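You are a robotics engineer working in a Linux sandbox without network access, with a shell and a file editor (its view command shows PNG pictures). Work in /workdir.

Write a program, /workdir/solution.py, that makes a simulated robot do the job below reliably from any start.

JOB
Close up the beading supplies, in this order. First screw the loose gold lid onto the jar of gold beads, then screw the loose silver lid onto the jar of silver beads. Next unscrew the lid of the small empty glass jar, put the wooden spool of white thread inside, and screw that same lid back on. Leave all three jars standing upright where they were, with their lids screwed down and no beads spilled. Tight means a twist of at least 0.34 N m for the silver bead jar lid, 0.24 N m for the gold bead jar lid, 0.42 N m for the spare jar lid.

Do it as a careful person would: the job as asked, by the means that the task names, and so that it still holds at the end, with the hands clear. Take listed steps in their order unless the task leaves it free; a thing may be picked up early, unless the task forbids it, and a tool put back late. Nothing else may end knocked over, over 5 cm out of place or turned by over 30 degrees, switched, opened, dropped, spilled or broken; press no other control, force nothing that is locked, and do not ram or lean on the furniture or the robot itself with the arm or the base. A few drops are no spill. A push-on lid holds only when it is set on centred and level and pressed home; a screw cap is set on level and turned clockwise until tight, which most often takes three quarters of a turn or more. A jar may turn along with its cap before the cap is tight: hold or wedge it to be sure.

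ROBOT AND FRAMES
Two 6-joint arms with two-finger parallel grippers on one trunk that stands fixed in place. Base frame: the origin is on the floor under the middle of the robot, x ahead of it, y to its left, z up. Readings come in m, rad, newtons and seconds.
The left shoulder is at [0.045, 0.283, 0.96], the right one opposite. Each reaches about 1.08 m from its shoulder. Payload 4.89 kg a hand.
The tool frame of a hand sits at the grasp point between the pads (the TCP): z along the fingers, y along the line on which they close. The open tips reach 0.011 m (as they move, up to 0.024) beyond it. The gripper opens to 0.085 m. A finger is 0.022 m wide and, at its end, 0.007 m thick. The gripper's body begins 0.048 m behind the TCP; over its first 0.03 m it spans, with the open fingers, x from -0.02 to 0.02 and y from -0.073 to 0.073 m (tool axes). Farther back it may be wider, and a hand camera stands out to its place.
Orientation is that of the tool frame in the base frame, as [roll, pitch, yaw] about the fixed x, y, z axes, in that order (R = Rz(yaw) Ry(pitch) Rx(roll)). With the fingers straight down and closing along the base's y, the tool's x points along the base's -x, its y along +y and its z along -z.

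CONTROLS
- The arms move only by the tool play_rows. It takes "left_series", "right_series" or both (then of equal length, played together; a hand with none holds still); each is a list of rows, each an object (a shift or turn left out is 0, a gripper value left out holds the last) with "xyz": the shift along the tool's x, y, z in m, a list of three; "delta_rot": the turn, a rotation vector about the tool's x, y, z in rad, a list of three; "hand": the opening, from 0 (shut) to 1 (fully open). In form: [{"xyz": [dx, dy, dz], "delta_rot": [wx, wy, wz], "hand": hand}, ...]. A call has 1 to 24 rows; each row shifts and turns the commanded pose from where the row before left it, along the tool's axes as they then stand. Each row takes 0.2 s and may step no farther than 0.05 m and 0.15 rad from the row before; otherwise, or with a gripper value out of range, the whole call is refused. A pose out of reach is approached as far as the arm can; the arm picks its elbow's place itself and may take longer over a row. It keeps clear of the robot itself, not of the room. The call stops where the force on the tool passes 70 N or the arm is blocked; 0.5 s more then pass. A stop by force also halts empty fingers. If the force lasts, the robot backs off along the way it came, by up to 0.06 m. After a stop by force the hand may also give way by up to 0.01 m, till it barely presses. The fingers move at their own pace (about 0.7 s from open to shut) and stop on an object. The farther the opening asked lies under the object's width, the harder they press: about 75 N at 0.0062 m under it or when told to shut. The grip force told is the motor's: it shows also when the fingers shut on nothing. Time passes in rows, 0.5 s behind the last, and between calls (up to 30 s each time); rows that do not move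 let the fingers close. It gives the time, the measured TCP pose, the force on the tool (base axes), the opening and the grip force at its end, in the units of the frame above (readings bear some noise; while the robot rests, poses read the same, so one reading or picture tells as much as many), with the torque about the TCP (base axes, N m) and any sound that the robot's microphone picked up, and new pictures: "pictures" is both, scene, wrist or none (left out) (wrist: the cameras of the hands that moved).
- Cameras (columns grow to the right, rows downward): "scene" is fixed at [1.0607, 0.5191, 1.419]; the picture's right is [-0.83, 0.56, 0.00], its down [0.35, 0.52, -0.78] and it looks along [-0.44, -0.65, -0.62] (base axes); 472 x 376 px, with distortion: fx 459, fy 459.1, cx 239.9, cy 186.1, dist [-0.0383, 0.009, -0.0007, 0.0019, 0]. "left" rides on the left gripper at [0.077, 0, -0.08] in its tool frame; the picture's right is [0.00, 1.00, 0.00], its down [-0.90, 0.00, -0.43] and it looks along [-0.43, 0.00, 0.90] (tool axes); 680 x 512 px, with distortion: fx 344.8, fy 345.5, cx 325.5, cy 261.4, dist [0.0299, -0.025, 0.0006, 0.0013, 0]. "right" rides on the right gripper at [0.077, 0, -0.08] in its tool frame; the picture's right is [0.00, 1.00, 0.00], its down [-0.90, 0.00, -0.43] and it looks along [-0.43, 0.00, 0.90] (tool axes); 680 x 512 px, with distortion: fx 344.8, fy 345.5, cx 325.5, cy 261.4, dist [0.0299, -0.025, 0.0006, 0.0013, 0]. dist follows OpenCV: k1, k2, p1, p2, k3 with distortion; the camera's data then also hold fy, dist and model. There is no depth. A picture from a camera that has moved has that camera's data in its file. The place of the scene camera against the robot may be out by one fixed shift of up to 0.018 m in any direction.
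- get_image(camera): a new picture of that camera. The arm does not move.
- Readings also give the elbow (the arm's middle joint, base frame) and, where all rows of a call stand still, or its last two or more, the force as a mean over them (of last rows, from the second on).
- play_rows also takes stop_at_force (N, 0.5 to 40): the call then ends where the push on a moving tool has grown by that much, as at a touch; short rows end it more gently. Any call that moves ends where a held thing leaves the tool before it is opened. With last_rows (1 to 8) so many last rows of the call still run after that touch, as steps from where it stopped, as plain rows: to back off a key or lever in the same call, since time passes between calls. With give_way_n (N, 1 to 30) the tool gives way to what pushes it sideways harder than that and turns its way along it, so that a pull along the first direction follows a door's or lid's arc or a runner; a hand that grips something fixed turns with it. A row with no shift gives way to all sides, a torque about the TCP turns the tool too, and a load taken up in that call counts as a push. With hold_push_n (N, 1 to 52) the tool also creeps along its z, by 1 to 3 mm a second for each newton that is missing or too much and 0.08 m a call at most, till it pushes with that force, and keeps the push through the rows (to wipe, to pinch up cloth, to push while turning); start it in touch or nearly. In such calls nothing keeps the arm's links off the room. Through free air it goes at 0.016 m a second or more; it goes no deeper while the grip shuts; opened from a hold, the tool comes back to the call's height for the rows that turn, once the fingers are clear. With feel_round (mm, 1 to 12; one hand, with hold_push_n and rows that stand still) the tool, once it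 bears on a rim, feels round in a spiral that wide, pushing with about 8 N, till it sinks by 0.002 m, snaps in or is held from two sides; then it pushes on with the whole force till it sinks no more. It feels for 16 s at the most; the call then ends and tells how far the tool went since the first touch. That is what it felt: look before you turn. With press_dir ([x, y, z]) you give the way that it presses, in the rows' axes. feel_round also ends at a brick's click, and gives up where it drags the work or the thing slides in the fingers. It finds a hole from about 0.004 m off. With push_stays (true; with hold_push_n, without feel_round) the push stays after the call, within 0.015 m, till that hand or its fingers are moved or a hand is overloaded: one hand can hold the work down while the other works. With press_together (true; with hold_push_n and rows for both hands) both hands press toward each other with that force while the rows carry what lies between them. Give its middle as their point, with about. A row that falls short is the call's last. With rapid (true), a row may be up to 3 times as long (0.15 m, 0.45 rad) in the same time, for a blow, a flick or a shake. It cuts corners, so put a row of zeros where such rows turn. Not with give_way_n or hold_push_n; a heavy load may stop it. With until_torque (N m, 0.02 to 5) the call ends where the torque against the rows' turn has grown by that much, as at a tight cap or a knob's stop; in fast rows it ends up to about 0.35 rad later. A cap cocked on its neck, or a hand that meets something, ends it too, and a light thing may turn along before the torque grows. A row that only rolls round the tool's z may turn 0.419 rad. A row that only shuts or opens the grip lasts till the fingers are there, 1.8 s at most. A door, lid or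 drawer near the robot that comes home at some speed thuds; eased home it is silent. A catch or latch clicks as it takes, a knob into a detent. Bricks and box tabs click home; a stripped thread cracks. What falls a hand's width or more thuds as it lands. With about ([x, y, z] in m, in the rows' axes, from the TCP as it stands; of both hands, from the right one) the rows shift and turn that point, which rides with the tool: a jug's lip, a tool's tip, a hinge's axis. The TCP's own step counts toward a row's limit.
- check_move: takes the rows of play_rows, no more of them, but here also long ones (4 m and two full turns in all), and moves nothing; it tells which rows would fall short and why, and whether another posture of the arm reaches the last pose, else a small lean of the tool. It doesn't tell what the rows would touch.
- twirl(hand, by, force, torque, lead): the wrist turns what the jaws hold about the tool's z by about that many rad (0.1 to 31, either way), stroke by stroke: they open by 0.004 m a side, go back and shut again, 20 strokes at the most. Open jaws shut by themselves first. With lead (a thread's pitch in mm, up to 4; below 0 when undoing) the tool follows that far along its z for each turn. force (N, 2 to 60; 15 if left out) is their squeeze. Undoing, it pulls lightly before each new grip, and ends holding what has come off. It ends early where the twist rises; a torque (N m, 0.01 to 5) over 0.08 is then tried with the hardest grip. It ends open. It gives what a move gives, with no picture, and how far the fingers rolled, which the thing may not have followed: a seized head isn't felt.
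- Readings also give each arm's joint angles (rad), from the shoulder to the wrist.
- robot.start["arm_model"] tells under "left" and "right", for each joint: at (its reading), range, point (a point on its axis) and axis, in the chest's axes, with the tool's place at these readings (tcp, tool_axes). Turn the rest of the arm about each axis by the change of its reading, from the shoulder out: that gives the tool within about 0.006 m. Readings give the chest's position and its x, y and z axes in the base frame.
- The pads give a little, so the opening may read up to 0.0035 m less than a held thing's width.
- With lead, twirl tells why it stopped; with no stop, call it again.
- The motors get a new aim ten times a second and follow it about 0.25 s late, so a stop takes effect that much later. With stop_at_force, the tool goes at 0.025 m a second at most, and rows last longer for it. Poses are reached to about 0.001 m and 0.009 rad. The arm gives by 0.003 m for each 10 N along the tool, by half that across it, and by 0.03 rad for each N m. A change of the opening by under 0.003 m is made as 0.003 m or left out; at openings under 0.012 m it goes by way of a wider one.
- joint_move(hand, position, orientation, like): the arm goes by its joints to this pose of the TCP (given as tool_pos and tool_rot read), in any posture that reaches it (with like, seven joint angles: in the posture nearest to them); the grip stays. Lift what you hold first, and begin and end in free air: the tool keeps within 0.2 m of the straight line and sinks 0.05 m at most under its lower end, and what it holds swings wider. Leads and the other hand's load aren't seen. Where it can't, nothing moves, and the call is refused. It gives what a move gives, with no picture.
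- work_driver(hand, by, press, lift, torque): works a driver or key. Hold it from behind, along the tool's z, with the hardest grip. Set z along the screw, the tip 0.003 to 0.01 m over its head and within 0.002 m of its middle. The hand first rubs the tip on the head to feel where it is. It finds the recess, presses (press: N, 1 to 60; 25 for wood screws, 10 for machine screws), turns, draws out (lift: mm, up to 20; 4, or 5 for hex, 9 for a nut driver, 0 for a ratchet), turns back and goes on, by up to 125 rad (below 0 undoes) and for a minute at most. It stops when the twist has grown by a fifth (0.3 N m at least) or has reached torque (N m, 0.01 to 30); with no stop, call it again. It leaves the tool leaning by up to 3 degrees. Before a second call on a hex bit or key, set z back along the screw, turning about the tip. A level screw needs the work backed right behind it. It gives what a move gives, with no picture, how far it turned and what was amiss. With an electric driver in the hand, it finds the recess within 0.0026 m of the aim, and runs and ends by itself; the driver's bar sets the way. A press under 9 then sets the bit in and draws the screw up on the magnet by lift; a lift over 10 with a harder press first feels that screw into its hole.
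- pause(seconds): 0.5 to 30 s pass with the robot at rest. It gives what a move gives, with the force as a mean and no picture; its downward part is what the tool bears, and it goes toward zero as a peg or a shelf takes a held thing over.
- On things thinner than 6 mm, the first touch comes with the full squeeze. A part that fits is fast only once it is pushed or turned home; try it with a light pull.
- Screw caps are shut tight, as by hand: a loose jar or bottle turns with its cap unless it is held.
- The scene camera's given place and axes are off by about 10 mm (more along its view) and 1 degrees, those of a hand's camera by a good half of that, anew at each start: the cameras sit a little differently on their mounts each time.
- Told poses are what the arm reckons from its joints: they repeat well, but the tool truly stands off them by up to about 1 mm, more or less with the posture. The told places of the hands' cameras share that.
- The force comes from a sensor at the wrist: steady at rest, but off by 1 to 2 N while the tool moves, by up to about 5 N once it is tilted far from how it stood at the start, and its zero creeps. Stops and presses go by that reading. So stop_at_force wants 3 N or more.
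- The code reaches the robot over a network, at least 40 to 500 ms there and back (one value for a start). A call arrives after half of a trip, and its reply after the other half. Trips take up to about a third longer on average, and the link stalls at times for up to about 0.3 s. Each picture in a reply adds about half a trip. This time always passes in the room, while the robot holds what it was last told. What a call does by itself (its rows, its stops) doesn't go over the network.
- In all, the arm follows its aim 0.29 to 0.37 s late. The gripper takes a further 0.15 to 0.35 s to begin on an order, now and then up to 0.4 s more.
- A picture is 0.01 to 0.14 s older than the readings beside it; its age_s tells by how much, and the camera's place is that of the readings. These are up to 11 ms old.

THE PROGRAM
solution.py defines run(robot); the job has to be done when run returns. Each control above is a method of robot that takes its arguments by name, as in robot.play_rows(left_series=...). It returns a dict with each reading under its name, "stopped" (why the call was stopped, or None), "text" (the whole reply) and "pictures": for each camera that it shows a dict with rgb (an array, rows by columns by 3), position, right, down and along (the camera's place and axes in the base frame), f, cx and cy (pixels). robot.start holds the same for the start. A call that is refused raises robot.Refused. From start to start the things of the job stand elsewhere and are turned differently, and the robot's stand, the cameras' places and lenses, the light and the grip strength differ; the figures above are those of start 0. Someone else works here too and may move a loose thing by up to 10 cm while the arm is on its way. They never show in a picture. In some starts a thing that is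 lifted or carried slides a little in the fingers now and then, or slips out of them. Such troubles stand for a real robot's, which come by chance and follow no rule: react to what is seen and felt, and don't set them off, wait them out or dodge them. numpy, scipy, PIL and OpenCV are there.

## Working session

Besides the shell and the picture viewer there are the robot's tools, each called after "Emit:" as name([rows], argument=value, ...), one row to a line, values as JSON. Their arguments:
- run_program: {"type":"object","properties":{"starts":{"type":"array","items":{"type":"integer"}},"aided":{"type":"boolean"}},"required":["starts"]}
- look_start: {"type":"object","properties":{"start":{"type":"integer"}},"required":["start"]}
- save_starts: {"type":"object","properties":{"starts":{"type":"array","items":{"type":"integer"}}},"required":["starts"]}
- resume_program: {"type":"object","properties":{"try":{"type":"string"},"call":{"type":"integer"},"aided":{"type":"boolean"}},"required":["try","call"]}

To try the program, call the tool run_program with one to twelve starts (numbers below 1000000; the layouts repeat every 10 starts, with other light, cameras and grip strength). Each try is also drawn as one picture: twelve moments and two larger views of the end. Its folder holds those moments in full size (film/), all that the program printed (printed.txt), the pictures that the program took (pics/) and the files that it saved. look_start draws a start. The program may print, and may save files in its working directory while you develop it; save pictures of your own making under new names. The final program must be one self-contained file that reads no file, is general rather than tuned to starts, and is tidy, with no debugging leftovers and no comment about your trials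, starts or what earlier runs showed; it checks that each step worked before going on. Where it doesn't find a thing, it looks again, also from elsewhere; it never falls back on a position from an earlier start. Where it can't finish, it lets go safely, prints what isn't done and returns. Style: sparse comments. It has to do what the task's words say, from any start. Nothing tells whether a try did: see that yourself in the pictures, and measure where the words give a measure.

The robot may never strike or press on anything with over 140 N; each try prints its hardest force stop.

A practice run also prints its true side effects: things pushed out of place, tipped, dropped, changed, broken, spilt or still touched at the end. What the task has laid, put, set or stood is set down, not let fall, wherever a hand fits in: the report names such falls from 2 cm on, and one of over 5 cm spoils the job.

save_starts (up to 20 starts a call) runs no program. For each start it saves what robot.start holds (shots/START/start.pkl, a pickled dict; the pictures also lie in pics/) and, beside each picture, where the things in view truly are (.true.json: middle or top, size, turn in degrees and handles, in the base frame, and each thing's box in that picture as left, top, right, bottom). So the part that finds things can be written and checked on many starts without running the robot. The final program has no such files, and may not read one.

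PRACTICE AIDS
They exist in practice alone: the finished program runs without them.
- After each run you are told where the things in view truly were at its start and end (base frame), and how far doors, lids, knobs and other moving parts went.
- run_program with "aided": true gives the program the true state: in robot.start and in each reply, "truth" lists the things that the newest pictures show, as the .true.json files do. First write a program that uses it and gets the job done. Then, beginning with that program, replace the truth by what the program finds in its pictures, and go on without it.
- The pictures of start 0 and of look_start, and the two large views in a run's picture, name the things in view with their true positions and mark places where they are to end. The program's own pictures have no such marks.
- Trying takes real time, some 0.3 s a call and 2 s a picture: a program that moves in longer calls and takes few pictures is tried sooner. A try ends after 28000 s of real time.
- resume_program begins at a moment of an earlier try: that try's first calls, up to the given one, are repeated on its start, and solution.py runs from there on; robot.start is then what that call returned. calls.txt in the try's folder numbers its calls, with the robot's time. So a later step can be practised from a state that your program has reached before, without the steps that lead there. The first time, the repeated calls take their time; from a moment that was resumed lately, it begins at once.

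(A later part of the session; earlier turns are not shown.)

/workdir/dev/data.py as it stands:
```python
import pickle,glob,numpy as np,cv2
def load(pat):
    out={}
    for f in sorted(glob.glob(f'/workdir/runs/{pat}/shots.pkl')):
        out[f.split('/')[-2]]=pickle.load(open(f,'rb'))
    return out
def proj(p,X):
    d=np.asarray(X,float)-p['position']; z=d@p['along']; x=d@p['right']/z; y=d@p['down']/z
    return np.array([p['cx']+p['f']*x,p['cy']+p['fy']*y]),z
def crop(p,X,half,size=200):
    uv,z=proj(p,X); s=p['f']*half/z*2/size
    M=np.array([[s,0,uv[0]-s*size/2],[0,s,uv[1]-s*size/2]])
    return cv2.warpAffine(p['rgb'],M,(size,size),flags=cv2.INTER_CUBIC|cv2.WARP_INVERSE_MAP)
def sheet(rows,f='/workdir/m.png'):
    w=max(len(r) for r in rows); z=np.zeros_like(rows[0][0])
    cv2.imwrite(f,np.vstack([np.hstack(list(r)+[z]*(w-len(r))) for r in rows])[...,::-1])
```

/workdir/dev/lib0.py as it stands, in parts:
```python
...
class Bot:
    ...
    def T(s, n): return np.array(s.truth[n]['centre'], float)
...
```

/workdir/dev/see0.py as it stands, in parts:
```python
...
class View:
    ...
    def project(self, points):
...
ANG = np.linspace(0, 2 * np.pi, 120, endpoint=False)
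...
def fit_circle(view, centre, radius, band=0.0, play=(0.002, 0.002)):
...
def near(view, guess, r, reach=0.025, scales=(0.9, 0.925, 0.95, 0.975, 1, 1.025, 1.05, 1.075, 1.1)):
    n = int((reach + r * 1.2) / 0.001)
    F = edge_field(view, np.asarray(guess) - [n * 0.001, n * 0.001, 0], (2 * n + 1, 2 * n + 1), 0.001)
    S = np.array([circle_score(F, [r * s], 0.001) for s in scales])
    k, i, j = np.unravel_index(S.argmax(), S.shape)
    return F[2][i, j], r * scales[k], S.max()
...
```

```bash
cd /workdir/dev; cat > t.py <<'E'
from see0 import *
from data import *
D=load('007*'); FIX=pickle.load(open('fix.pkl','rb'))
def over(v,c,r,half=0.036,size=260):
    g=np.linspace(-half,half,size); X,Y=np.meshgrid(g,g,indexing='ij')
    uv=v.project(np.stack([c[0]+X,c[1]+Y,c[2]+0*X],-1)).astype(np.float32)
    im=cv2.remap(v.pic['rgb'],uv,None,cv2.INTER_CUBIC); im=np.clip(im*1.5,0,255).astype(np.uint8)
    for a in ANG[::4]:
        cv2.circle(im,(int(round((half+r*np.sin(a))/2/half*(size-1))),int(round((half+r*np.cos(a))/2/half*(size-1)))),0,(0,255,255))
    return im
rows=[]
for k in ('007_start21','007_start26'):
    row=[]
    for p in [p for p in D[k] if p['tag']=='cal:gold bead jar lid']+[p for p in D[k] if p['tag']=='low:gold bead jar lid']:
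        v=View(p,FIX[k,p['cam']]); T=np.array(p['truth']['gold bead jar lid']['centre']); T[2]=0.7645
        c,r,s=near(v,T,0.0225); c,r,s=fit_circle(v,c,r); row.append(over(v,c,r)); print(np.round(1000*(c-T),1),round(1000*r,2),round(s,2))
    rows.append(row)
row=[]
for k in list(D)[:7]:
    p=[p for p in D[k] if p['tag']=='hover:gold bead jar'][0]
    v=View(p,FIX[k,p['cam']]); T=np.array(p['truth']['gold bead jar']['centre']); T[2]=0.819
    c,r,s=near(v,T,0.0225); c,r,s=fit_circle(v,c,0.022,band=0.003); row.append(over(v,c,r)); print(p['cam'],np.round(1000*p['R'].T@(c-T),1),round(1000*r,2),round(s,2))
rows.append(row)
sheet(rows)
E
time python3 t.py
```

```text
[0.  0.9 0. ] 22.49 0.76
[-0.7  0.8  0. ] 22.62 0.82
[-1.1  0.9  0. ] 22.7 0.81
[-0.3  0.6  0. ] 22.91 0.82
[0.8 1.9 0. ] 22.28 0.74
[0.  0.7 0. ] 22.85 0.81
[0.1 0.4 0. ] 23.07 0.88
[0.4 0.1 0. ] 22.92 0.76
[-0.1  1.   0. ] 22.41 0.87
[-0.3  0.6  0. ] 22.55 0.83
[-0.4  0.9  0. ] 22.55 0.85
[2.4 0.7 0. ] 22.99 0.75
[-0.2  0.8  0. ] 22.2 0.86
[-0.6  0.6  0. ] 23.06 0.86
left [1.5 0.1 0. ] 21.14 0.86
right [ 1.2 -0.4  0. ] 21.21 0.85
right [ 0.6 -1.   0. ] 20.86 0.83
left [1.1 0.2 0. ] 20.79 0.84
left [ 1.2 -0.3  0. ] 20.71 0.88
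right [ 0.8  0.4 -0. ] 21.5 0.86
right [ 1.1 -0.  -0. ] 21.14 0.89
real	0m1.846s
user	0m2.896s
sys	0m0.327s
```

View /workdir/m.png

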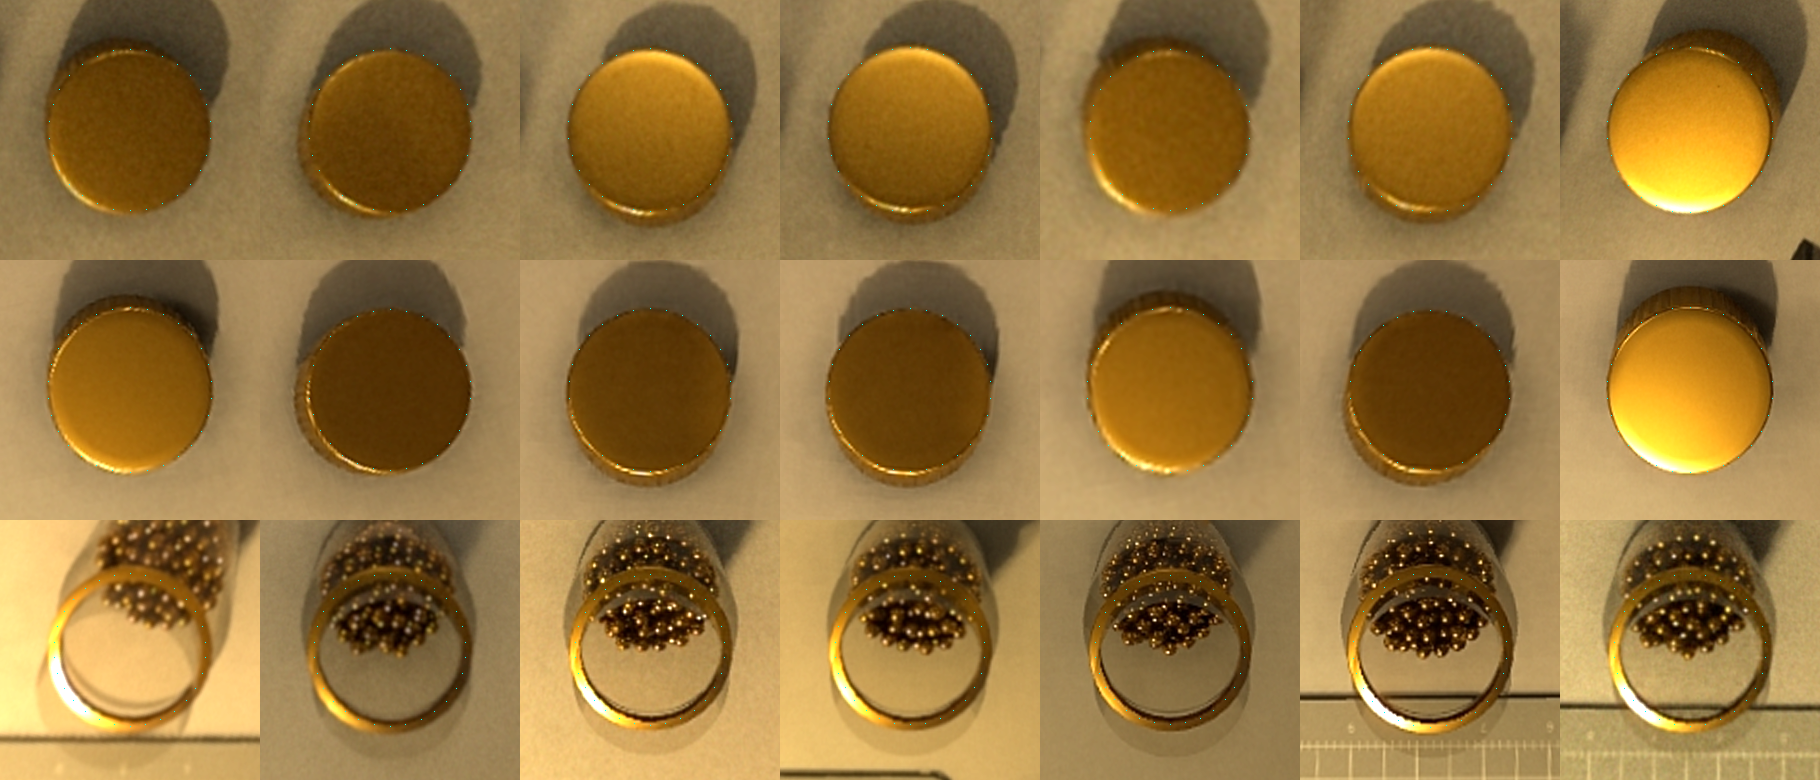

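```bash
cd /workdir; ls; ls dev runs; cat dev/lib0.py; cat dev/see0.py; cat dev/data.py; cat dev/mont.py
```

```text
dev
m.png
m2.png
m_left.png
m_right.png
m_scene.png
pics
runs
shots
solution.py
start0
tools_list.py
dev:
data.py
e1.py
e2.py
e3.py
e4.py
e5.py
e6.py
fix.pkl
lib0.py
mont.py
see0.py
t.py

runs:
002_start0
003_start0
004_start0
005_start0
006_start0
007_start21
007_start22
007_start23
007_start24
007_start25
007_start26
007_start27
007_start28
import math, pickle
import numpy as np
from scipy.spatial.transform import Rotation as Rot
np.set_printoptions(precision=4, suppress=True, linewidth=200)

def down(yaw=0.0):
    return Rot.from_euler('z', yaw).as_matrix() @ np.diag([-1.0, 1.0, -1.0])

class Bot:
    def __init__(s, robot):
        s.r = robot; s.last = dict(robot.start); s.truth = {}; s.shots = []
        s.take(robot.start)
    def take(s, rep):
        s.last.update(rep); s.rep = rep
        t = rep.get('truth')
        if t:
            if isinstance(t, dict): t = t.get('things', t)
            for x in t: s.truth[x['name']] = x
        return rep
    def T(s, n): return np.array(s.truth[n]['centre'], float)
    def pos(s, h): return np.array(s.last[h + '_tool_pos'], float)
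    def R(s, h): return Rot.from_euler('xyz', s.last[h + '_tool_rot']).as_matrix()
    def yaw(s, h):
        R = s.R(h); return math.atan2(-R[1, 0], -R[0, 0])
    def rows(s, h, p, R=None, step=0.04, turn=0.14):
        p0, R0 = s.pos(h), s.R(h)
        R = R0 if R is None else R
        rv = Rot.from_matrix(R0.T @ R).as_rotvec()
        d = np.asarray(p, float) - p0
        n = max(1, math.ceil(np.linalg.norm(d) / step), math.ceil(np.linalg.norm(rv) / turn))
        out = []; Rk = R0
        for i in range(n):
            out.append({'xyz': (Rk.T @ d / n).tolist(), 'delta_rot': (rv / n).tolist()})
            Rk = Rk @ Rot.from_rotvec(rv / n).as_matrix()
        return out
    def play(s, h, rows, **kw):
        for i in range(0, len(rows), 24):
            rep = s.take(s.r.play_rows(**{h + '_series': rows[i:i + 24]}, **kw))
            if rep['stopped']: break
        return rep
    def move(s, h, p, R=None, grip=None, step=0.04, turn=0.14, **kw):
        rows = s.rows(h, p, R, step, turn)
        if grip is not None: rows[0]['hand'] = min(1.0, grip / 0.085)
        return s.play(h, rows, **kw)
    def grip(s, h, w): return s.play(h, [{'hand': min(1.0, w / 0.085)}])
    def shot(s, cam, tag=''):
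        rep = s.take(s.r.get_image(camera=cam))
        pic = dict(rep['pictures'][cam]); pic.update(cam=cam, tag=tag, truth=dict(s.truth))
        if cam != 'scene': pic.update(tool=s.pos(cam), R=s.R(cam), width=s.last[cam + '_grip_width'])
        s.shots.append(pic); return pic
    def st(s, h, tag=''):
        L = s.last
        print(f"{tag:14s} t={L['time_s']:.1f} p={s.pos(h)} yaw={s.yaw(h):.3f} F={L[h+'_force']} M={L[h+'_ft_torque']} w={L[h+'_grip_width']} ff={L[h+'_finger_force']} q7={L[h+'_joint angles'][-1]}", [l for l in s.rep['text'].split('\n') if not l.startswith(('left_', 'right_', 'chest', 'time_s', 'right joints', 'left joints', 'taken'))])
    def tr(s, *names):
        s.take(s.r.get_image(camera='scene')); print('     ', [(n, s.truth[n]['centre'], s.truth[n]['yaw'], s.truth[n]['tilt']) for n in names])
    def save(s): pickle.dump(s.shots, open('shots.pkl', 'wb'))

def side_rot(az, tilt):
    t = np.array([math.cos(tilt) * math.cos(az), math.cos(tilt) * math.sin(az), -math.sin(tilt)])
    x = np.array([math.sin(tilt) * math.cos(az), math.sin(tilt) * math.sin(az), math.cos(tilt)])
    return np.column_stack([x, np.cross(t, x), t])

def ik(h, p, R, flip):
    sg = 1.0 if h == 'right' else -1.0
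    B = np.array([0.06, -0.42 * sg, 0.96]); t = R[:, 2]
    c = np.asarray(p) - 0.242 * t - B
    rho = math.hypot(c[0], c[1]); phi = math.atan2(c[1], c[0]) - sg * math.asin(0.134 / rho)
    u = np.array([math.cos(phi), math.sin(phi), 0]); v = np.array([-u[1], u[0], 0])
    w = np.cross(v, t) * (1 if flip else -1); s6 = np.linalg.norm(w); w /= s6
    k = c - 0.1 * w; r, z = k @ u, k[2]; d = math.hypot(r, z)
    if d > 0.817: return None
    q4 = math.acos((d * d - 0.425 ** 2 - 0.392 ** 2) / (2 * 0.425 * 0.392))
    q2 = math.atan2(r, z) - math.atan2(0.392 * math.sin(q4), 0.425 + 0.392 * math.cos(q4))
    q5 = q2 + q4 + math.atan2(w[2], w @ u)
    q6 = math.atan2(s6 * (-1 if flip else 1), sg * (t @ v))
    q7 = sg * math.atan2(np.cross(-w, R[:, 0]) @ t, -w @ R[:, 0])
    return [sg * phi, q2, 0.0, q4, q5, q6, q7]
def rpy(R): return Rot.from_matrix(R).as_euler('xyz').tolist()
def jm(b, h, p, R, flip):
    q = ik(h, p, R, flip)
    b.take(b.r.joint_move(hand=h, position=list(map(float, p)), orientation=rpy(R), like=q))
def hold(b, h, jar, az):
    R = side_rot(az, 0.26); t = R[:, 2]; P = np.array([jar[0], jar[1], 0.790]) - 0.008 * t
    b.move(h, P - 0.03 * t + [0, 0, 0.13], R); b.move(h, P - 0.03 * t, R); b.move(h, P, R, step=0.02)
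    b.grip(h, 0.0); b.st(h, 'hold')
import math
import cv2, numpy as np
from scipy.ndimage import gaussian_filter, gaussian_filter1d, map_coordinates
from scipy.optimize import least_squares
from scipy.spatial.transform import Rotation as Rot
np.set_printoptions(precision=4, suppress=True, linewidth=200)
TONES = np.array([[0.3, 0.5, 0.2], [0.8, 0.0, -0.8], [1.6, -1.6, 0.0]], np.float32)

class View:
    def __init__(self, pic, fix=np.zeros(6)):
        self.pic = pic
        smooth = cv2.GaussianBlur(np.asarray(pic['rgb'], np.float32), (0, 0), 0.6)
        self.tones = np.log(smooth + 12) @ TONES.T
        self.correct(fix)
    def correct(self, fix):
        pic = self.pic
        axes = np.column_stack([pic['right'], pic['down'], pic['along']]).astype(float)
        self.eye = np.asarray(pic['position'], float) + axes @ fix[:3]
        self.axes = axes @ Rot.from_rotvec(fix[3:6]).as_matrix()
        self.zoom = 1 + (fix[6] if len(fix) > 6 else 0)
    def project(self, points):
        pic = self.pic
        local = (points - self.eye) @ self.axes
        depth = np.maximum(local[..., 2], 1e-3)
        x, y = np.clip(local[..., 0] / depth, -1.5, 1.5), np.clip(local[..., 1] / depth, -1.5, 1.5)
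        k1, k2, p1, p2, k3 = pic.get('dist', np.zeros(5))
        rr = x * x + y * y
        gain = 1 + rr * (k1 + rr * (k2 + rr * k3))
        u = x * gain + 2 * p1 * x * y + p2 * (rr + 2 * x * x)
        v = y * gain + p1 * (rr + 2 * y * y) + 2 * p2 * x * y
        return np.stack([pic['cx'] + self.zoom * pic['f'] * u, pic['cy'] + self.zoom * pic.get('fy', pic['f']) * v], -1)
    def sample(self, points):
        uv = self.project(points).astype(np.float32)
        rows, cols = self.tones.shape[:2]
        inside = (uv[..., 0] > 1) & (uv[..., 0] < cols - 2) & (uv[..., 1] > 1) & (uv[..., 1] < rows - 2)
        return cv2.remap(self.tones, uv, None, cv2.INTER_LINEAR, borderMode=cv2.BORDER_REPLICATE), inside
    def onto(self, point, z):
        return self.eye + (point - self.eye) * (z - self.eye[2]) / (point[2] - self.eye[2])

ANG = np.linspace(0, 2 * np.pi, 120, endpoint=False)
DIRS = np.column_stack([np.cos(ANG), np.sin(ANG), 0 * ANG])
def fit_circle(view, centre, radius, band=0.0, play=(0.002, 0.002)):
    centre = np.array(centre, float); step = 0.0002
    span = np.arange(-45, 46) * step
    for shift, grow in (play, (0.0005, min(play[1], 0.0005))):
        tones, inside = view.sample(centre + DIRS[:, None] * (radius + span)[None, :, None])
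        tones = gaussian_filter1d(tones, 1.0, axis=0, mode='wrap')
        if band:
            n = round(band / step)
            t = gaussian_filter1d(tones, 2.5, axis=1)
            a, b = t - np.roll(t, n, 1), t - np.roll(t, -n, 1)
            edge = np.sqrt(np.maximum((a * b).sum(-1), 0)); edge[:, :n] = edge[:, -n:] = 0
        else:
            edge = np.linalg.norm(gaussian_filter1d(tones, 1.5, axis=1, order=1), axis=-1) * 8
        edge = edge * inside
        edge = edge / (edge[:, 25:-25].max(1, keepdims=True) + 0.05)
        s, g = np.linspace(-shift, shift, 15), np.linspace(-grow, grow, 15 if grow else 1)
        trial = np.stack(np.meshgrid(s, s, g, indexing='ij'), -1).reshape(-1, 3)
        at = (trial[:, :2] @ DIRS[:, :2].T + trial[:, 2:]) / step + 45
        i = at.astype(int); f = at - i; k = np.arange(len(ANG))
        score = (edge[k, i] * (1 - f) + edge[k, i + 1] * f).mean(1)
        best = trial[score.argmax()]
        centre[:2] += best[:2]; radius += best[2]
    return centre, radius, score.max()

def edge_field(view, origin, shape, step):
    ix, iy = np.meshgrid(np.arange(shape[0]), np.arange(shape[1]), indexing='ij')
    pts = np.asarray(origin) + np.stack([ix * step, iy * step, 0 * ix], -1)
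    tones, inside = view.sample(pts)
    t = cv2.GaussianBlur(tones, (0, 0), 0.7)
    gx = cv2.Sobel(t, -1, 0, 1, scale=1 / 8); gy = cv2.Sobel(t, -1, 1, 0, scale=1 / 8)
    power = (gx * gx + gy * gy).sum(-1)
    norm = inside / (power + 0.018 ** 2)
    return ((gx * gx - gy * gy).sum(-1) * norm).astype(np.float32), ((2 * gx * gy).sum(-1) * norm).astype(np.float32), pts
def circle_score(field, radii, step):
    n = int(max(radii) / step) + 3
    x, y = np.meshgrid(np.arange(-n, n + 1), np.arange(-n, n + 1), indexing='ij')
    w = sum(np.exp(-0.5 * ((np.hypot(x, y) - r / step) / 0.7) ** 2) for r in radii); w /= w.sum()
    a = 2 * np.arctan2(y, x)
    return cv2.filter2D(field[0], -1, w * np.cos(a), borderType=cv2.BORDER_CONSTANT) + cv2.filter2D(field[1], -1, w * np.sin(a), borderType=cv2.BORDER_CONSTANT)
def near(view, guess, r, reach=0.025, scales=(0.9, 0.925, 0.95, 0.975, 1, 1.025, 1.05, 1.075, 1.1)):
    n = int((reach + r * 1.2) / 0.001)
    F = edge_field(view, np.asarray(guess) - [n * 0.001, n * 0.001, 0], (2 * n + 1, 2 * n + 1), 0.001)
    S = np.array([circle_score(F, [r * s], 0.001) for s in scales])
    k, i, j = np.unravel_index(S.argmax(), S.shape)
    return F[2][i, j], r * scales[k], S.max()
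def calibrate(views, target, r, zoom=False):
    obs = []
    for v in views:
        v.correct(np.zeros(6)); c, rr, s = near(v, target, r); c, rr, s2 = fit_circle(v, c, rr)
        obs.append((v.project(c), np.linalg.norm(c - v.eye) * r / rr))
    def res(x):
        out = []
        p = np.array([x[0], x[1], target[2]])
        for v, (uv, rng) in zip(views, obs):
            v.correct(x[2:]); d = np.linalg.norm(p - v.eye)
            out += list((v.project(p) - uv) * d / 345 / 0.0003) + [(d / v.zoom / rng - 1) / 0.015]
        return np.r_[out, x[2:5] / 0.008, x[5:8] / 0.012, x[8:] / 0.01]
    sol = least_squares(res, np.r_[target[:2], np.zeros(7 if zoom else 6)], x_scale=0.01, loss='soft_l1')
    return sol.x, res(sol.x)[:3 * len(views)].reshape(-1, 3)
import pickle,glob,numpy as np,cv2
def load(pat):
    out={}
    for f in sorted(glob.glob(f'/workdir/runs/{pat}/shots.pkl')):
        out[f.split('/')[-2]]=pickle.load(open(f,'rb'))
    return out
def proj(p,X):
    d=np.asarray(X,float)-p['position']; z=d@p['along']; x=d@p['right']/z; y=d@p['down']/z
    return np.array([p['cx']+p['f']*x,p['cy']+p['fy']*y]),z
def crop(p,X,half,size=200):
    uv,z=proj(p,X); s=p['f']*half/z*2/size
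    M=np.array([[s,0,uv[0]-s*size/2],[0,s,uv[1]-s*size/2]])
    return cv2.warpAffine(p['rgb'],M,(size,size),flags=cv2.INTER_CUBIC|cv2.WARP_INVERSE_MAP)
def sheet(rows,f='/workdir/m.png'):
    w=max(len(r) for r in rows); z=np.zeros_like(rows[0][0])
    cv2.imwrite(f,np.vstack([np.hstack(list(r)+[z]*(w-len(r))) for r in rows])[...,::-1])
import sys
from PIL import Image
out, cols, scale = sys.argv[1], int(sys.argv[2]), float(sys.argv[3])
ims=[Image.open(f).convert('RGB') for f in sys.argv[4:]]
w=int(max(i.size[0] for i in ims)*scale); h=int(max(i.size[1] for i in ims)*scale)
M=Image.new('RGB',(w*cols,h*((len(ims)+cols-1)//cols)))
for k,im in enumerate(ims): M.paste(im.resize((int(im.size[0]*scale),int(im.size[1]*scale)),Image.LANCZOS),((k%cols)*w,(k//cols)*h))
M.save(out)
```

```bash
cd /workdir; for f in dev/e4.py dev/e5.py dev/e6.py; do echo "=== $f"; cat $f; done; nproc; free -g; python3 -c "import cv2, scipy, numpy; print(cv2.__version__, scipy.__version__, numpy.__version__)"
```

```text
=== dev/e4.py
def jm(b, h, p, R, flip):
    q = ik(h, p, R, flip)
    try:
        b.take(b.r.joint_move(hand=h, position=list(map(float, p)), orientation=rpy(R), like=q)); b.st(h, 'jm'); print(np.array(q), b.last[h + '_joint angles']); return True
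    except b.r.Refused as e: print('refused', e); return False
def chk(b, h, rows):
    rep = b.r.check_move(**{h + '_series': rows}); print('   check:', {k: v for k, v in rep.items() if k not in ('truth', 'pictures', 'text')})
def run(robot):
    b = Bot(robot); h = 'left'
    N = ('gold bead jar lid', 'gold bead jar')
    lid = b.T(N[0]); jar = b.T(N[1])
    b.move('right', [0.6, -0.45, 1.05], down(0))
    if not jm(b, h, [0.66, 0.15, 1.05], side_rot(-0.7, 0.26), True):
        jm(b, h, [0.62, 0.08, 1.1], side_rot(-1.45, 0.3), False)
        jm(b, h, [0.66, 0.15, 1.05], side_rot(-0.7, 0.26), True)
    b.shot('scene'); b.shot(h)
    R = side_rot(-0.7, 0.26); t = R[:, 2]; P = np.array([jar[0], jar[1], 0.788]) - 0.005 * t
    b.move(h, P - 0.08 * t + [0, 0, 0.12], R); b.st(h); b.shot(h)
    b.move(h, P - 0.08 * t, R); b.st(h); b.shot(h)
    b.move(h, P, R, step=0.02); b.st(h); b.shot(h)
    b.grip(h, 0.048); b.st(h, 'hold'); b.shot(h); b.tr(*N)
    h = 'right'
    y0 = -0.7 + math.pi
    for yaw in (y0 - 1.57, y0 - 0.8):
        b.move(h, [jar[0], jar[1], 0.98], down(yaw), grip=0.05); b.st(h)
        chk(b, h, [{'xyz': [0, 0, 0.135]}])
    b.shot(h)
    b.move(h, [jar[0], jar[1], 0.86], down(yaw), step=0.02); b.st(h); b.shot(h); b.shot('left'); b.shot('scene')
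    chk(b, h, [{'delta_rot': [0, 0, 0.2]}] * 24)
    chk(b, h, [{'delta_rot': [0, 0, -0.2]}] * 12)
    chk(b, h, [{'xyz': [0, 0, 0.017]}] + [{'delta_rot': [0, 0, 0.2]}] * 23)
    chk(b, h, [{'xyz': [0, 0, 0.017]}] + [{'delta_rot': [0, 0, -0.2]}] * 12)
    for i in range(10):
        tgt = np.array([jar[0] + 0.0007 * (i // 2), jar[1] - 0.0004 * (i // 2), 0.86])
        b.move(h, tgt, down(yaw)); print('err', 1000 * (b.pos(h) - tgt), Rot.from_matrix(down(yaw).T @ b.R(h)).as_rotvec())
    b.save()
=== dev/e5.py
def screw(b, h, jar, y0, N, top):
    for k in range(6):
        b.play(h, [{'delta_rot': [0, 0, 0.1]}] * 15, hold_push_n=6, until_torque=0.15); b.st(h, f'stroke{k}')
        done = b.rep['stopped']
        b.grip(h, 0.054); b.move(h, [*b.pos(h)[:2], b.pos(h)[2]], down(y0 + 0.75)); b.grip(h, 0); b.st(h, 'regrip'); b.tr(*N)
        if done: break
    for k in range(24):
        b.play(h, [{'delta_rot': [0, 0, 0.025]}] * 2 + [{}] * 2); b.st(h, f'tight{k}')
        if abs(b.last[h + '_ft_torque'][2]) > top: break
    b.tr(*N); b.grip(h, 0.06); b.st(h, 'open'); b.tr(*N)
def run(robot):
    b = Bot(robot); h = 'right'
    N = ('gold bead jar lid', 'gold bead jar')
    lid = b.T(N[0]); jar = b.T(N[1]); az = -0.7; y0 = az + math.pi
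    b.move(h, [lid[0], lid[1], 0.90], down(0), grip=0.065)
    b.move(h, [lid[0], lid[1], 0.7745], down(0))
    b.grip(h, 0.040); b.st(h, 'grip')
    b.move(h, [lid[0], lid[1], 0.90], down(0))
    b.move(h, [jar[0], jar[1] - 0.05, 0.98], down(y0 - math.pi + 0.75))
    y0 -= math.pi
    y0 = az + math.pi
    jm(b, 'left', [0.66, 0.15, 1.05], side_rot(az, 0.26), True)
    hold(b, 'left', jar, az)
    b.tr(*N); jar = b.T(N[1])
    y0 = az
    for off in ([0.002, 0], [-0.002, 0.002], [0.0, -0.001]):
        q = jar[:2] + off
        b.move(h, [*q, 0.87], down(y0 + 0.75)); b.move(h, [*q, 0.864], down(y0 + 0.75))
        b.move(h, [*q, 0.84], stop_at_force=4, step=0.003); b.st(h, 'touch')
        b.play(h, [{}] * 6, hold_push_n=8); b.st(h, 'press')
        b.play(h, [{}] * 6, hold_push_n=10, feel_round=4); b.st(h, 'feel'); b.tr(*N)
        if off[0]: b.move(h, b.pos(h) + [0, 0, 0.025], step=0.005); b.st(h, 'up')
    b.shot('scene')
    screw(b, h, jar, y0, N, 1.6)
    b.move(h, b.pos(h) + [0, 0, 0.14]); b.move(h, [0.6, -0.35, 1.05], down(0))
    b.grip('left', 0.085); b.move('left', b.pos('left') + [-0.02, 0.02, 0.15]); b.move('left', [0.66, 0.2, 1.05])
    jm(b, 'left', [0.66, 0.3, 1.05], down(0), False)
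    N = ('spare jar lid', 'spare jar'); jar = b.T(N[1]); az = 0.75; y0 = az; h = 'left'
    b.move(h, [0.7, 0.4, 1.05], down(0))
    jm(b, 'right', [0.66, -0.1, 1.05], side_rot(az, 0.26), True)
    hold(b, 'right', jar, az)
    b.tr(*N); jar = b.T(N[1])
    b.move(h, [*jar[:2], 0.98], down(y0 - 0.75), grip=0.056); b.move(h, [*jar[:2], 0.845]); b.grip(h, 0); b.st(h, 'grip')
    for k in range(10):
        b.play(h, [{'delta_rot': [0, 0, -0.025]}] * 2 + [{}] * 2); b.st(h, f'undo{k}')
    for k in range(5):
        b.grip(h, 0.054); b.move(h, b.pos(h), down(y0 - 0.75)); b.grip(h, 0.04)
        b.play(h, [{'delta_rot': [0, 0, -0.1], 'xyz': [0, 0, -0.00006]}] * 15); b.st(h, f'stroke{k}'); b.tr(*N)
        z = b.pos(h)
        b.move(h, z + [0, 0, 0.015], stop_at_force=4, step=0.002); b.st(h, 'pull')
        if not b.rep['stopped']: break
        b.move(h, z)
    b.move(h, [*jar[:2], 0.92]); b.move(h, [0.70, 0.28, 0.92], down(0)); b.move(h, [0.70, 0.28, 0.785]); b.move(h, [0.70, 0.28, 0.76], stop_at_force=4, step=0.003); b.st(h, 'laid')
    b.grip(h, 0.06); b.move(h, [0.70, 0.28, 0.95])
    b.grip('right', 0.085); b.move('right', b.pos('right') + [-0.02, -0.02, 0.15]); b.move('right', [0.66, -0.2, 1.05])
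    b.tr(*N); jar = b.T(N[1]); sp = b.T('thread spool')
    b.move(h, [*jar[:2], 0.90], down(0)); b.shot(h)
    b.move(h, [sp[0], sp[1], 0.90], down(0), grip=0.045)
    b.move(h, [sp[0], sp[1], 0.8115], down(0))
    b.grip(h, 0.024); b.st(h, 'spool')
    b.move(h, [sp[0], sp[1], 0.92], down(0)); b.move(h, [*jar[:2], 0.92], down(0)); b.shot(h)
    b.move(h, [*jar[:2], 0.865], step=0.01);  b.move(h, [*jar[:2], 0.84], stop_at_force=3, step=0.003); b.st(h, 'in'); b.tr('thread spool'); b.shot(h)
    b.move(h, b.pos(h) + [0, 0, 0.001])
    b.grip(h, 0.034); b.st(h, 'let go'); b.shot(h); b.move(h, [*jar[:2], 0.92]); b.shot(h); b.tr('thread spool', 'spare jar')
    b.save()
=== dev/e6.py
SIDE = {'left': 1, 'right': -1}
def bearing(h, p): return math.atan2(p[1] - 0.42 * SIDE[h], p[0] - 0.06)
def dist(h, p): return math.hypot(p[1] - 0.42 * SIDE[h], p[0] - 0.06)
def park(b, h): 
    p = b.pos(h); b.move(h, [p[0], p[1], max(p[2], 0.95)]); b.move(h, [0.55, 0.45 * SIDE[h], 1.05], down(0))
def best_yaw(b, h, name, p):
    others = [b.T(n)[:2] for n in b.truth if n != name and ('jar' in n or 'glue' in n or 'spool' in n) and b.truth[n]['foot_top_z'][1] > 0.78]
    def sc(y):
        R = down(y); pts = [p[:2] + (R @ v)[:2] for v in ([0.08, 0, 0], [0, 0.055, 0], [0, -0.055, 0])]
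        return min(0.07, min(np.linalg.norm(q - o) for q in pts for o in others)) - 0.001 * abs(y)
    return max(np.arange(-2.0, 2.01, 0.25), key=sc)
def run(robot):
    b = Bot(robot)
    for yl, yr in ((0.45, -0.05), (0.25, -0.25), (0.05, -0.48)):
        if yl > 0.4: b.move('left', [0.735, yl, 1.03], down(0)); b.move('right', [0.735, yr, 1.03], down(0))
        else: b.move('right', [0.735, yr, 1.03], down(0)); b.move('left', [0.735, yl, 1.03], down(0))
        b.shot('left', 'survey'); b.shot('right', 'survey')
    park(b, 'left')
    for h, cal in (('right', 'gold bead jar lid'), ('left', 'spare jar lid')):
        for yaw, off, z in ((0, (0, 0), 0.9), (1.7, (0, 0), 0.9), (-1.7, (0, 0), 0.9), (-1.2, (-0.05, 0.1), 0.97), (0, (0.05, 0.0), 1.0), (1.2, (-0.05, -0.1), 0.97)):
            p = b.T(cal); R = down(bearing(h, p) + yaw)
            b.move(h, np.array([p[0], p[1], z]) + R @ [*off, 0], R); b.shot(h, 'cal:' + cal)
        b.move(h, b.pos(h), down(0))
        for n in ('gold bead jar', 'silver bead jar', 'silver bead jar lid', 'gold bead jar lid', 'thread spool'):
            p = b.T(n)
            if min(SIDE, key=lambda a: dist(a, p)) != h: continue
            if dist(h, p) > 0.88:
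                p[:2] -= 0.04 * np.array([math.cos(bearing(h, p)), math.sin(bearing(h, p))])
            yaw = best_yaw(b, h, n, p)
            b.move(h, [p[0], p[1], 0.91], down(yaw / 2)); b.move(h, [p[0], p[1], 0.90], down(yaw), grip=0.065 if 'spool' not in n else 0.046); b.shot(h, 'hover:' + n)
            if n.endswith('jar'): continue
            if np.linalg.norm(b.T(n) - p) > 0.005:
                print('MOVED', n, p, b.T(n)); p = b.T(n); b.move(h, b.pos(h), down(0)); yaw = best_yaw(b, h, n, p); b.move(h, [p[0], p[1], 0.90], down(yaw))
            z = 0.7745 if 'lid' in n else 0.8105
            b.move(h, [p[0], p[1], z + 0.035]); b.shot(h, 'low:' + n)
            if np.linalg.norm(b.T(n) - p) > 0.005:
                print('MOVED low', n, p, b.T(n)); b.move(h, [p[0], p[1], 0.92]); b.move(h, b.pos(h), down(0)); continue
            b.move(h, [p[0], p[1], z], step=0.02); b.grip(h, 0.040 if 'lid' in n else 0.023); b.shot(h, 'grip:' + n)
            rel0 = b.R(h).T @ (b.T(n) - b.pos(h))
            lost = False
            for k, q in enumerate(([p[0], p[1], 0.91], [0.74, p[1] + 0.12 * SIDE[h], 0.91], [p[0], p[1], 0.91])):
                b.move(h, q); txt = b.rep['stopped']
                b.shot(h, 'held:' + n); rel = b.R(h).T @ (b.T(n) - b.pos(h))
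                if txt or np.linalg.norm(rel - rel0) > 0.0015 or b.truth[n]['tilt'] > 2:
                    print('SLIP', n, k, rel0, rel, b.truth[n], txt); b.st(h)
                if b.last[h + '_grip_width'] < (0.043 if 'lid' in n else 0.026): lost = True; break
            if not lost:
                b.move(h, [p[0], p[1], z + 0.012]); b.move(h, [p[0], p[1], z - 0.003], stop_at_force=4, step=0.003)
            b.grip(h, 0.065 if 'lid' in n else 0.046); q = b.pos(h); b.move(h, [q[0], q[1], 0.92]); b.move(h, b.pos(h), down(0))
            if lost: b.shot(h, 'lost:' + n); print('after', b.truth[n])
        b.grip(h, 0.085); park(b, h)
    b.save()
2
               total        used        free      shared  buff/cache   available
Mem:               3           0           3           0           0           3
Swap:              0           0           0
4.12.0 1.16.1 2.3.5
```

```bash
cd /workdir; python3 - <<'E'
import sys; sys.path.insert(0,'dev')
from data import *
D=load('007*')
for k,v in D.items():
    print(k,len(v),[p['tag'] for p in v][:8])
    print({n:np.round(t['centre'],3).tolist() for n,t in v[0]['truth'].items()})
v=D['007_start21']
print(v[0].keys())
sheet([[p['rgb'] for p in v[0:6:2]],[p['rgb'] for p in v[1:6:2]]])
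E
ls shots/0 shots/0/pics
```

```text
007_start21 38 ['survey', 'survey', 'survey', 'survey', 'survey', 'survey', 'cal:gold bead jar lid', 'cal:gold bead jar lid']
{'gold bead jar': [0.858, 0.019, 0.791], 'silver bead jar': [0.776, -0.171, 0.791], 'spare jar': [0.8, 0.203, 0.791], 'thread spool': [0.723, -0.021, 0.771], 'spare jar lid': [0.8, 0.203, 0.829], 'glue stick': [0.77, 0.323, 0.798], 'silver bead jar lid': [0.75, -0.297, 0.757], 'gold bead jar lid': [0.75, -0.097, 0.757], 'chipboard tag': [0.985, 0.48, 0.75], 'chipboard card': [0.995, 0.345, 0.75], 'colored pencil': [0.785, 0.734, 0.753], 'torn blotted tag': [0.978, 0.615, 0.75], 'journal card': [1.035, 0.129, 0.766], 'red album page': [1.044, 0.113, 0.766], 'album tie': [1.059, -0.157, 0.753], 'album cover': [1.042, 0.113, 0.756]}
007_start22 38 ['survey', 'survey', 'survey', 'survey', 'survey', 'survey', 'cal:gold bead jar lid', 'cal:gold bead jar lid']
{'gold bead jar': [0.701, -0.047, 0.791], 'silver bead jar': [0.702, -0.493, 0.791], 'spare jar': [0.8, 0.083, 0.791], 'thread spool': [0.856, -0.048, 0.771], 'spare jar lid': [0.8, 0.083, 0.829], 'glue stick': [0.77, 0.203, 0.798], 'gold bead jar lid': [0.75, -0.217, 0.757], 'silver bead jar lid': [0.75, -0.417, 0.757], 'torn blotted tag': [0.978, 0.565, 0.75], 'chipboard card': [0.995, 0.295, 0.75], 'journal card': [1.035, 0.079, 0.766], 'red album page': [1.044, 0.063, 0.766], 'album cover': [1.042, 0.063, 0.756], 'colored pencil': [0.806, 0.794, 0.753], 'chipboard tag': [0.985, 0.43, 0.75]}
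007_start23 38 ['survey', 'survey', 'survey', 'survey', 'survey', 'survey', 'cal:gold bead jar lid', 'cal:gold bead jar lid']
{'gold bead jar': [0.828, -0.037, 0.791], 'silver bead jar': [0.749, 0.09, 0.791], 'spare jar': [0.8, 0.289, 0.791], 'thread spool': [0.854, 0.38, 0.771], 'glue stick': [0.77, 0.409, 0.798], 'spare jar lid': [0.8, 0.289, 0.829], 'silver bead jar lid': [0.75, -0.211, 0.757], 'gold bead jar lid': [0.75, -0.011, 0.757], 'colored pencil': [0.785, 0.734, 0.753], 'chipboard tag': [0.985, 0.48, 0.75], 'chipboard card': [0.995, 0.345, 0.75], 'torn blotted tag': [0.978, 0.615, 0.75], 'journal card': [1.035, 0.13, 0.766], 'red album page': [1.044, 0.113, 0.766], 'album tie': [1.059, -0.157, 0.753], 'album cover': [1.042, 0.113, 0.756]}
007_start24 38 ['survey', 'survey', 'survey', 'survey', 'survey', 'survey', 'cal:gold bead jar lid', 'cal:gold bead jar lid']
{'gold bead jar': [0.859, 0.104, 0.791], 'silver bead jar': [0.845, -0.114, 0.791], 'spare jar': [0.8, 0.208, 0.791], 'thread spool': [0.897, 0.265, 0.771], 'glue stick': [0.77, 0.328, 0.798], 'spare jar lid': [0.8, 0.208, 0.829], 'gold bead jar lid': [0.75, -0.092, 0.757], 'silver bead jar lid': [0.75, -0.292, 0.757], 'chipboard tag': [0.985, 0.53, 0.75], 'chipboard card': [0.995, 0.395, 0.75], 'torn blotted tag': [0.978, 0.665, 0.75], 'colored pencil': [0.785, 0.784, 0.753], 'album tie': [1.078, -0.13, 0.753]}
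007_start25 38 ['survey', 'survey', 'survey', 'survey', 'survey', 'survey', 'cal:gold bead jar lid', 'cal:gold bead jar lid']
{'gold bead jar': [0.734, 0.088, 0.791], 'silver bead jar': [0.793, -0.358, 0.791], 'spare jar': [0.8, 0.283, 0.791], 'thread spool': [0.859, 0.361, 0.771], 'spare jar lid': [0.8, 0.283, 0.829], 'glue stick': [0.77, 0.403, 0.798], 'gold bead jar lid': [0.75, -0.017, 0.757], 'silver bead jar lid': [0.75, -0.217, 0.757], 'chipboard tag': [0.985, 0.48, 0.75], 'chipboard card': [0.995, 0.345, 0.75], 'colored pencil': [0.785, 0.734, 0.753], 'torn blotted tag': [0.978, 0.615, 0.75], 'journal card': [1.035, 0.13, 0.766], 'red album page': [1.044, 0.113, 0.766], 'album tie': [1.059, -0.157, 0.753], 'album cover': [1.042, 0.113, 0.756]}
007_start26 39 ['survey', 'survey', 'survey', 'survey', 'survey', 'survey', 'cal:gold bead jar lid', 'cal:gold bead jar lid']
{'gold bead jar': [0.891, -0.199, 0.791], 'silver bead jar': [0.857, -0.4, 0.791], 'spare jar': [0.8, 0.018, 0.791], 'thread spool': [0.747, -0.095, 0.771], 'silver bead jar lid': [0.75, -0.482, 0.757], 'glue stick': [0.77, 0.138, 0.798], 'spare jar lid': [0.8, 0.018, 0.829], 'gold bead jar lid': [0.75, -0.282, 0.757], 'colored pencil': [0.806, 0.794, 0.753], 'chipboard card': [0.995, 0.295, 0.75], 'journal card': [1.035, 0.079, 0.766], 'red album page': [1.044, 0.063, 0.766], 'album cover': [1.042, 0.063, 0.756], 'chipboard tag': [0.985, 0.43, 0.75], 'torn blotted tag': [0.978, 0.565, 0.75]}
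007_start27 38 ['survey', 'survey', 'survey', 'survey', 'survey', 'survey', 'cal:gold bead jar lid', 'cal:gold bead jar lid']
{'gold bead jar': [0.837, -0.115, 0.791], 'silver bead jar': [0.714, 0.076, 0.791], 'spare jar': [0.719, 0.25, 0.791], 'thread spool': [0.781, 0.22, 0.771], 'spare jar lid': [0.719, 0.25, 0.829], 'glue stick': [0.689, 0.37, 0.798], 'silver bead jar lid': [0.669, -0.25, 0.757], 'gold bead jar lid': [0.669, -0.05, 0.757], 'chipboard tag': [0.935, 0.48, 0.75], 'chipboard card': [0.945, 0.345, 0.75], 'torn blotted tag': [0.928, 0.615, 0.75], 'colored pencil': [0.735, 0.734, 0.753], 'album tie': [1.009, -0.157, 0.753], 'red album page': [0.994, 0.113, 0.766], 'journal card': [0.985, 0.129, 0.766], 'striped album page': [1.06, -0.033, 0.782]}
007_start28 34 ['survey', 'survey', 'survey', 'survey', 'survey', 'survey', 'cal:gold bead jar lid', 'cal:gold bead jar lid']
{'gold bead jar': [0.883, -0.01, 0.791], 'silver bead jar': [0.774, -0.02, 0.791], 'spare jar': [0.8, 0.183, 0.791], 'thread spool': [0.696, 0.274, 0.771], 'spare jar lid': [0.8, 0.183, 0.829], 'glue stick': [0.77, 0.303, 0.798], 'gold bead jar lid': [0.75, -0.117, 0.757], 'silver bead jar lid': [0.75, -0.317, 0.757], 'chipboard tag': [0.985, 0.48, 0.75], 'chipboard card': [0.995, 0.345, 0.75], 'colored pencil': [0.785, 0.734, 0.753], 'journal card': [1.035, 0.129, 0.766], 'red album page': [1.044, 0.113, 0.766], 'album tie': [1.059, -0.157, 0.753], 'album cover': [1.042, 0.113, 0.756], 'striped album page': [1.11, -0.033, 0.782], 'torn blotted tag': [0.978, 0.615, 0.75]}
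dict_keys(['position', 'right', 'down', 'along', 'f', 'cx', 'cy', 'fy', 'dist', 'model', 'age_s', 'rgb', 'cam', 'tag', 'truth', 'tool', 'R', 'width'])
shots/0:
pics
start.pkl

shots/0/pics:
000_left.json
000_left.png
000_left.true.json
000_right.json
000_right.png
000_right.true.json
000_scene.json
000_scene.png
000_scene.true.json
```

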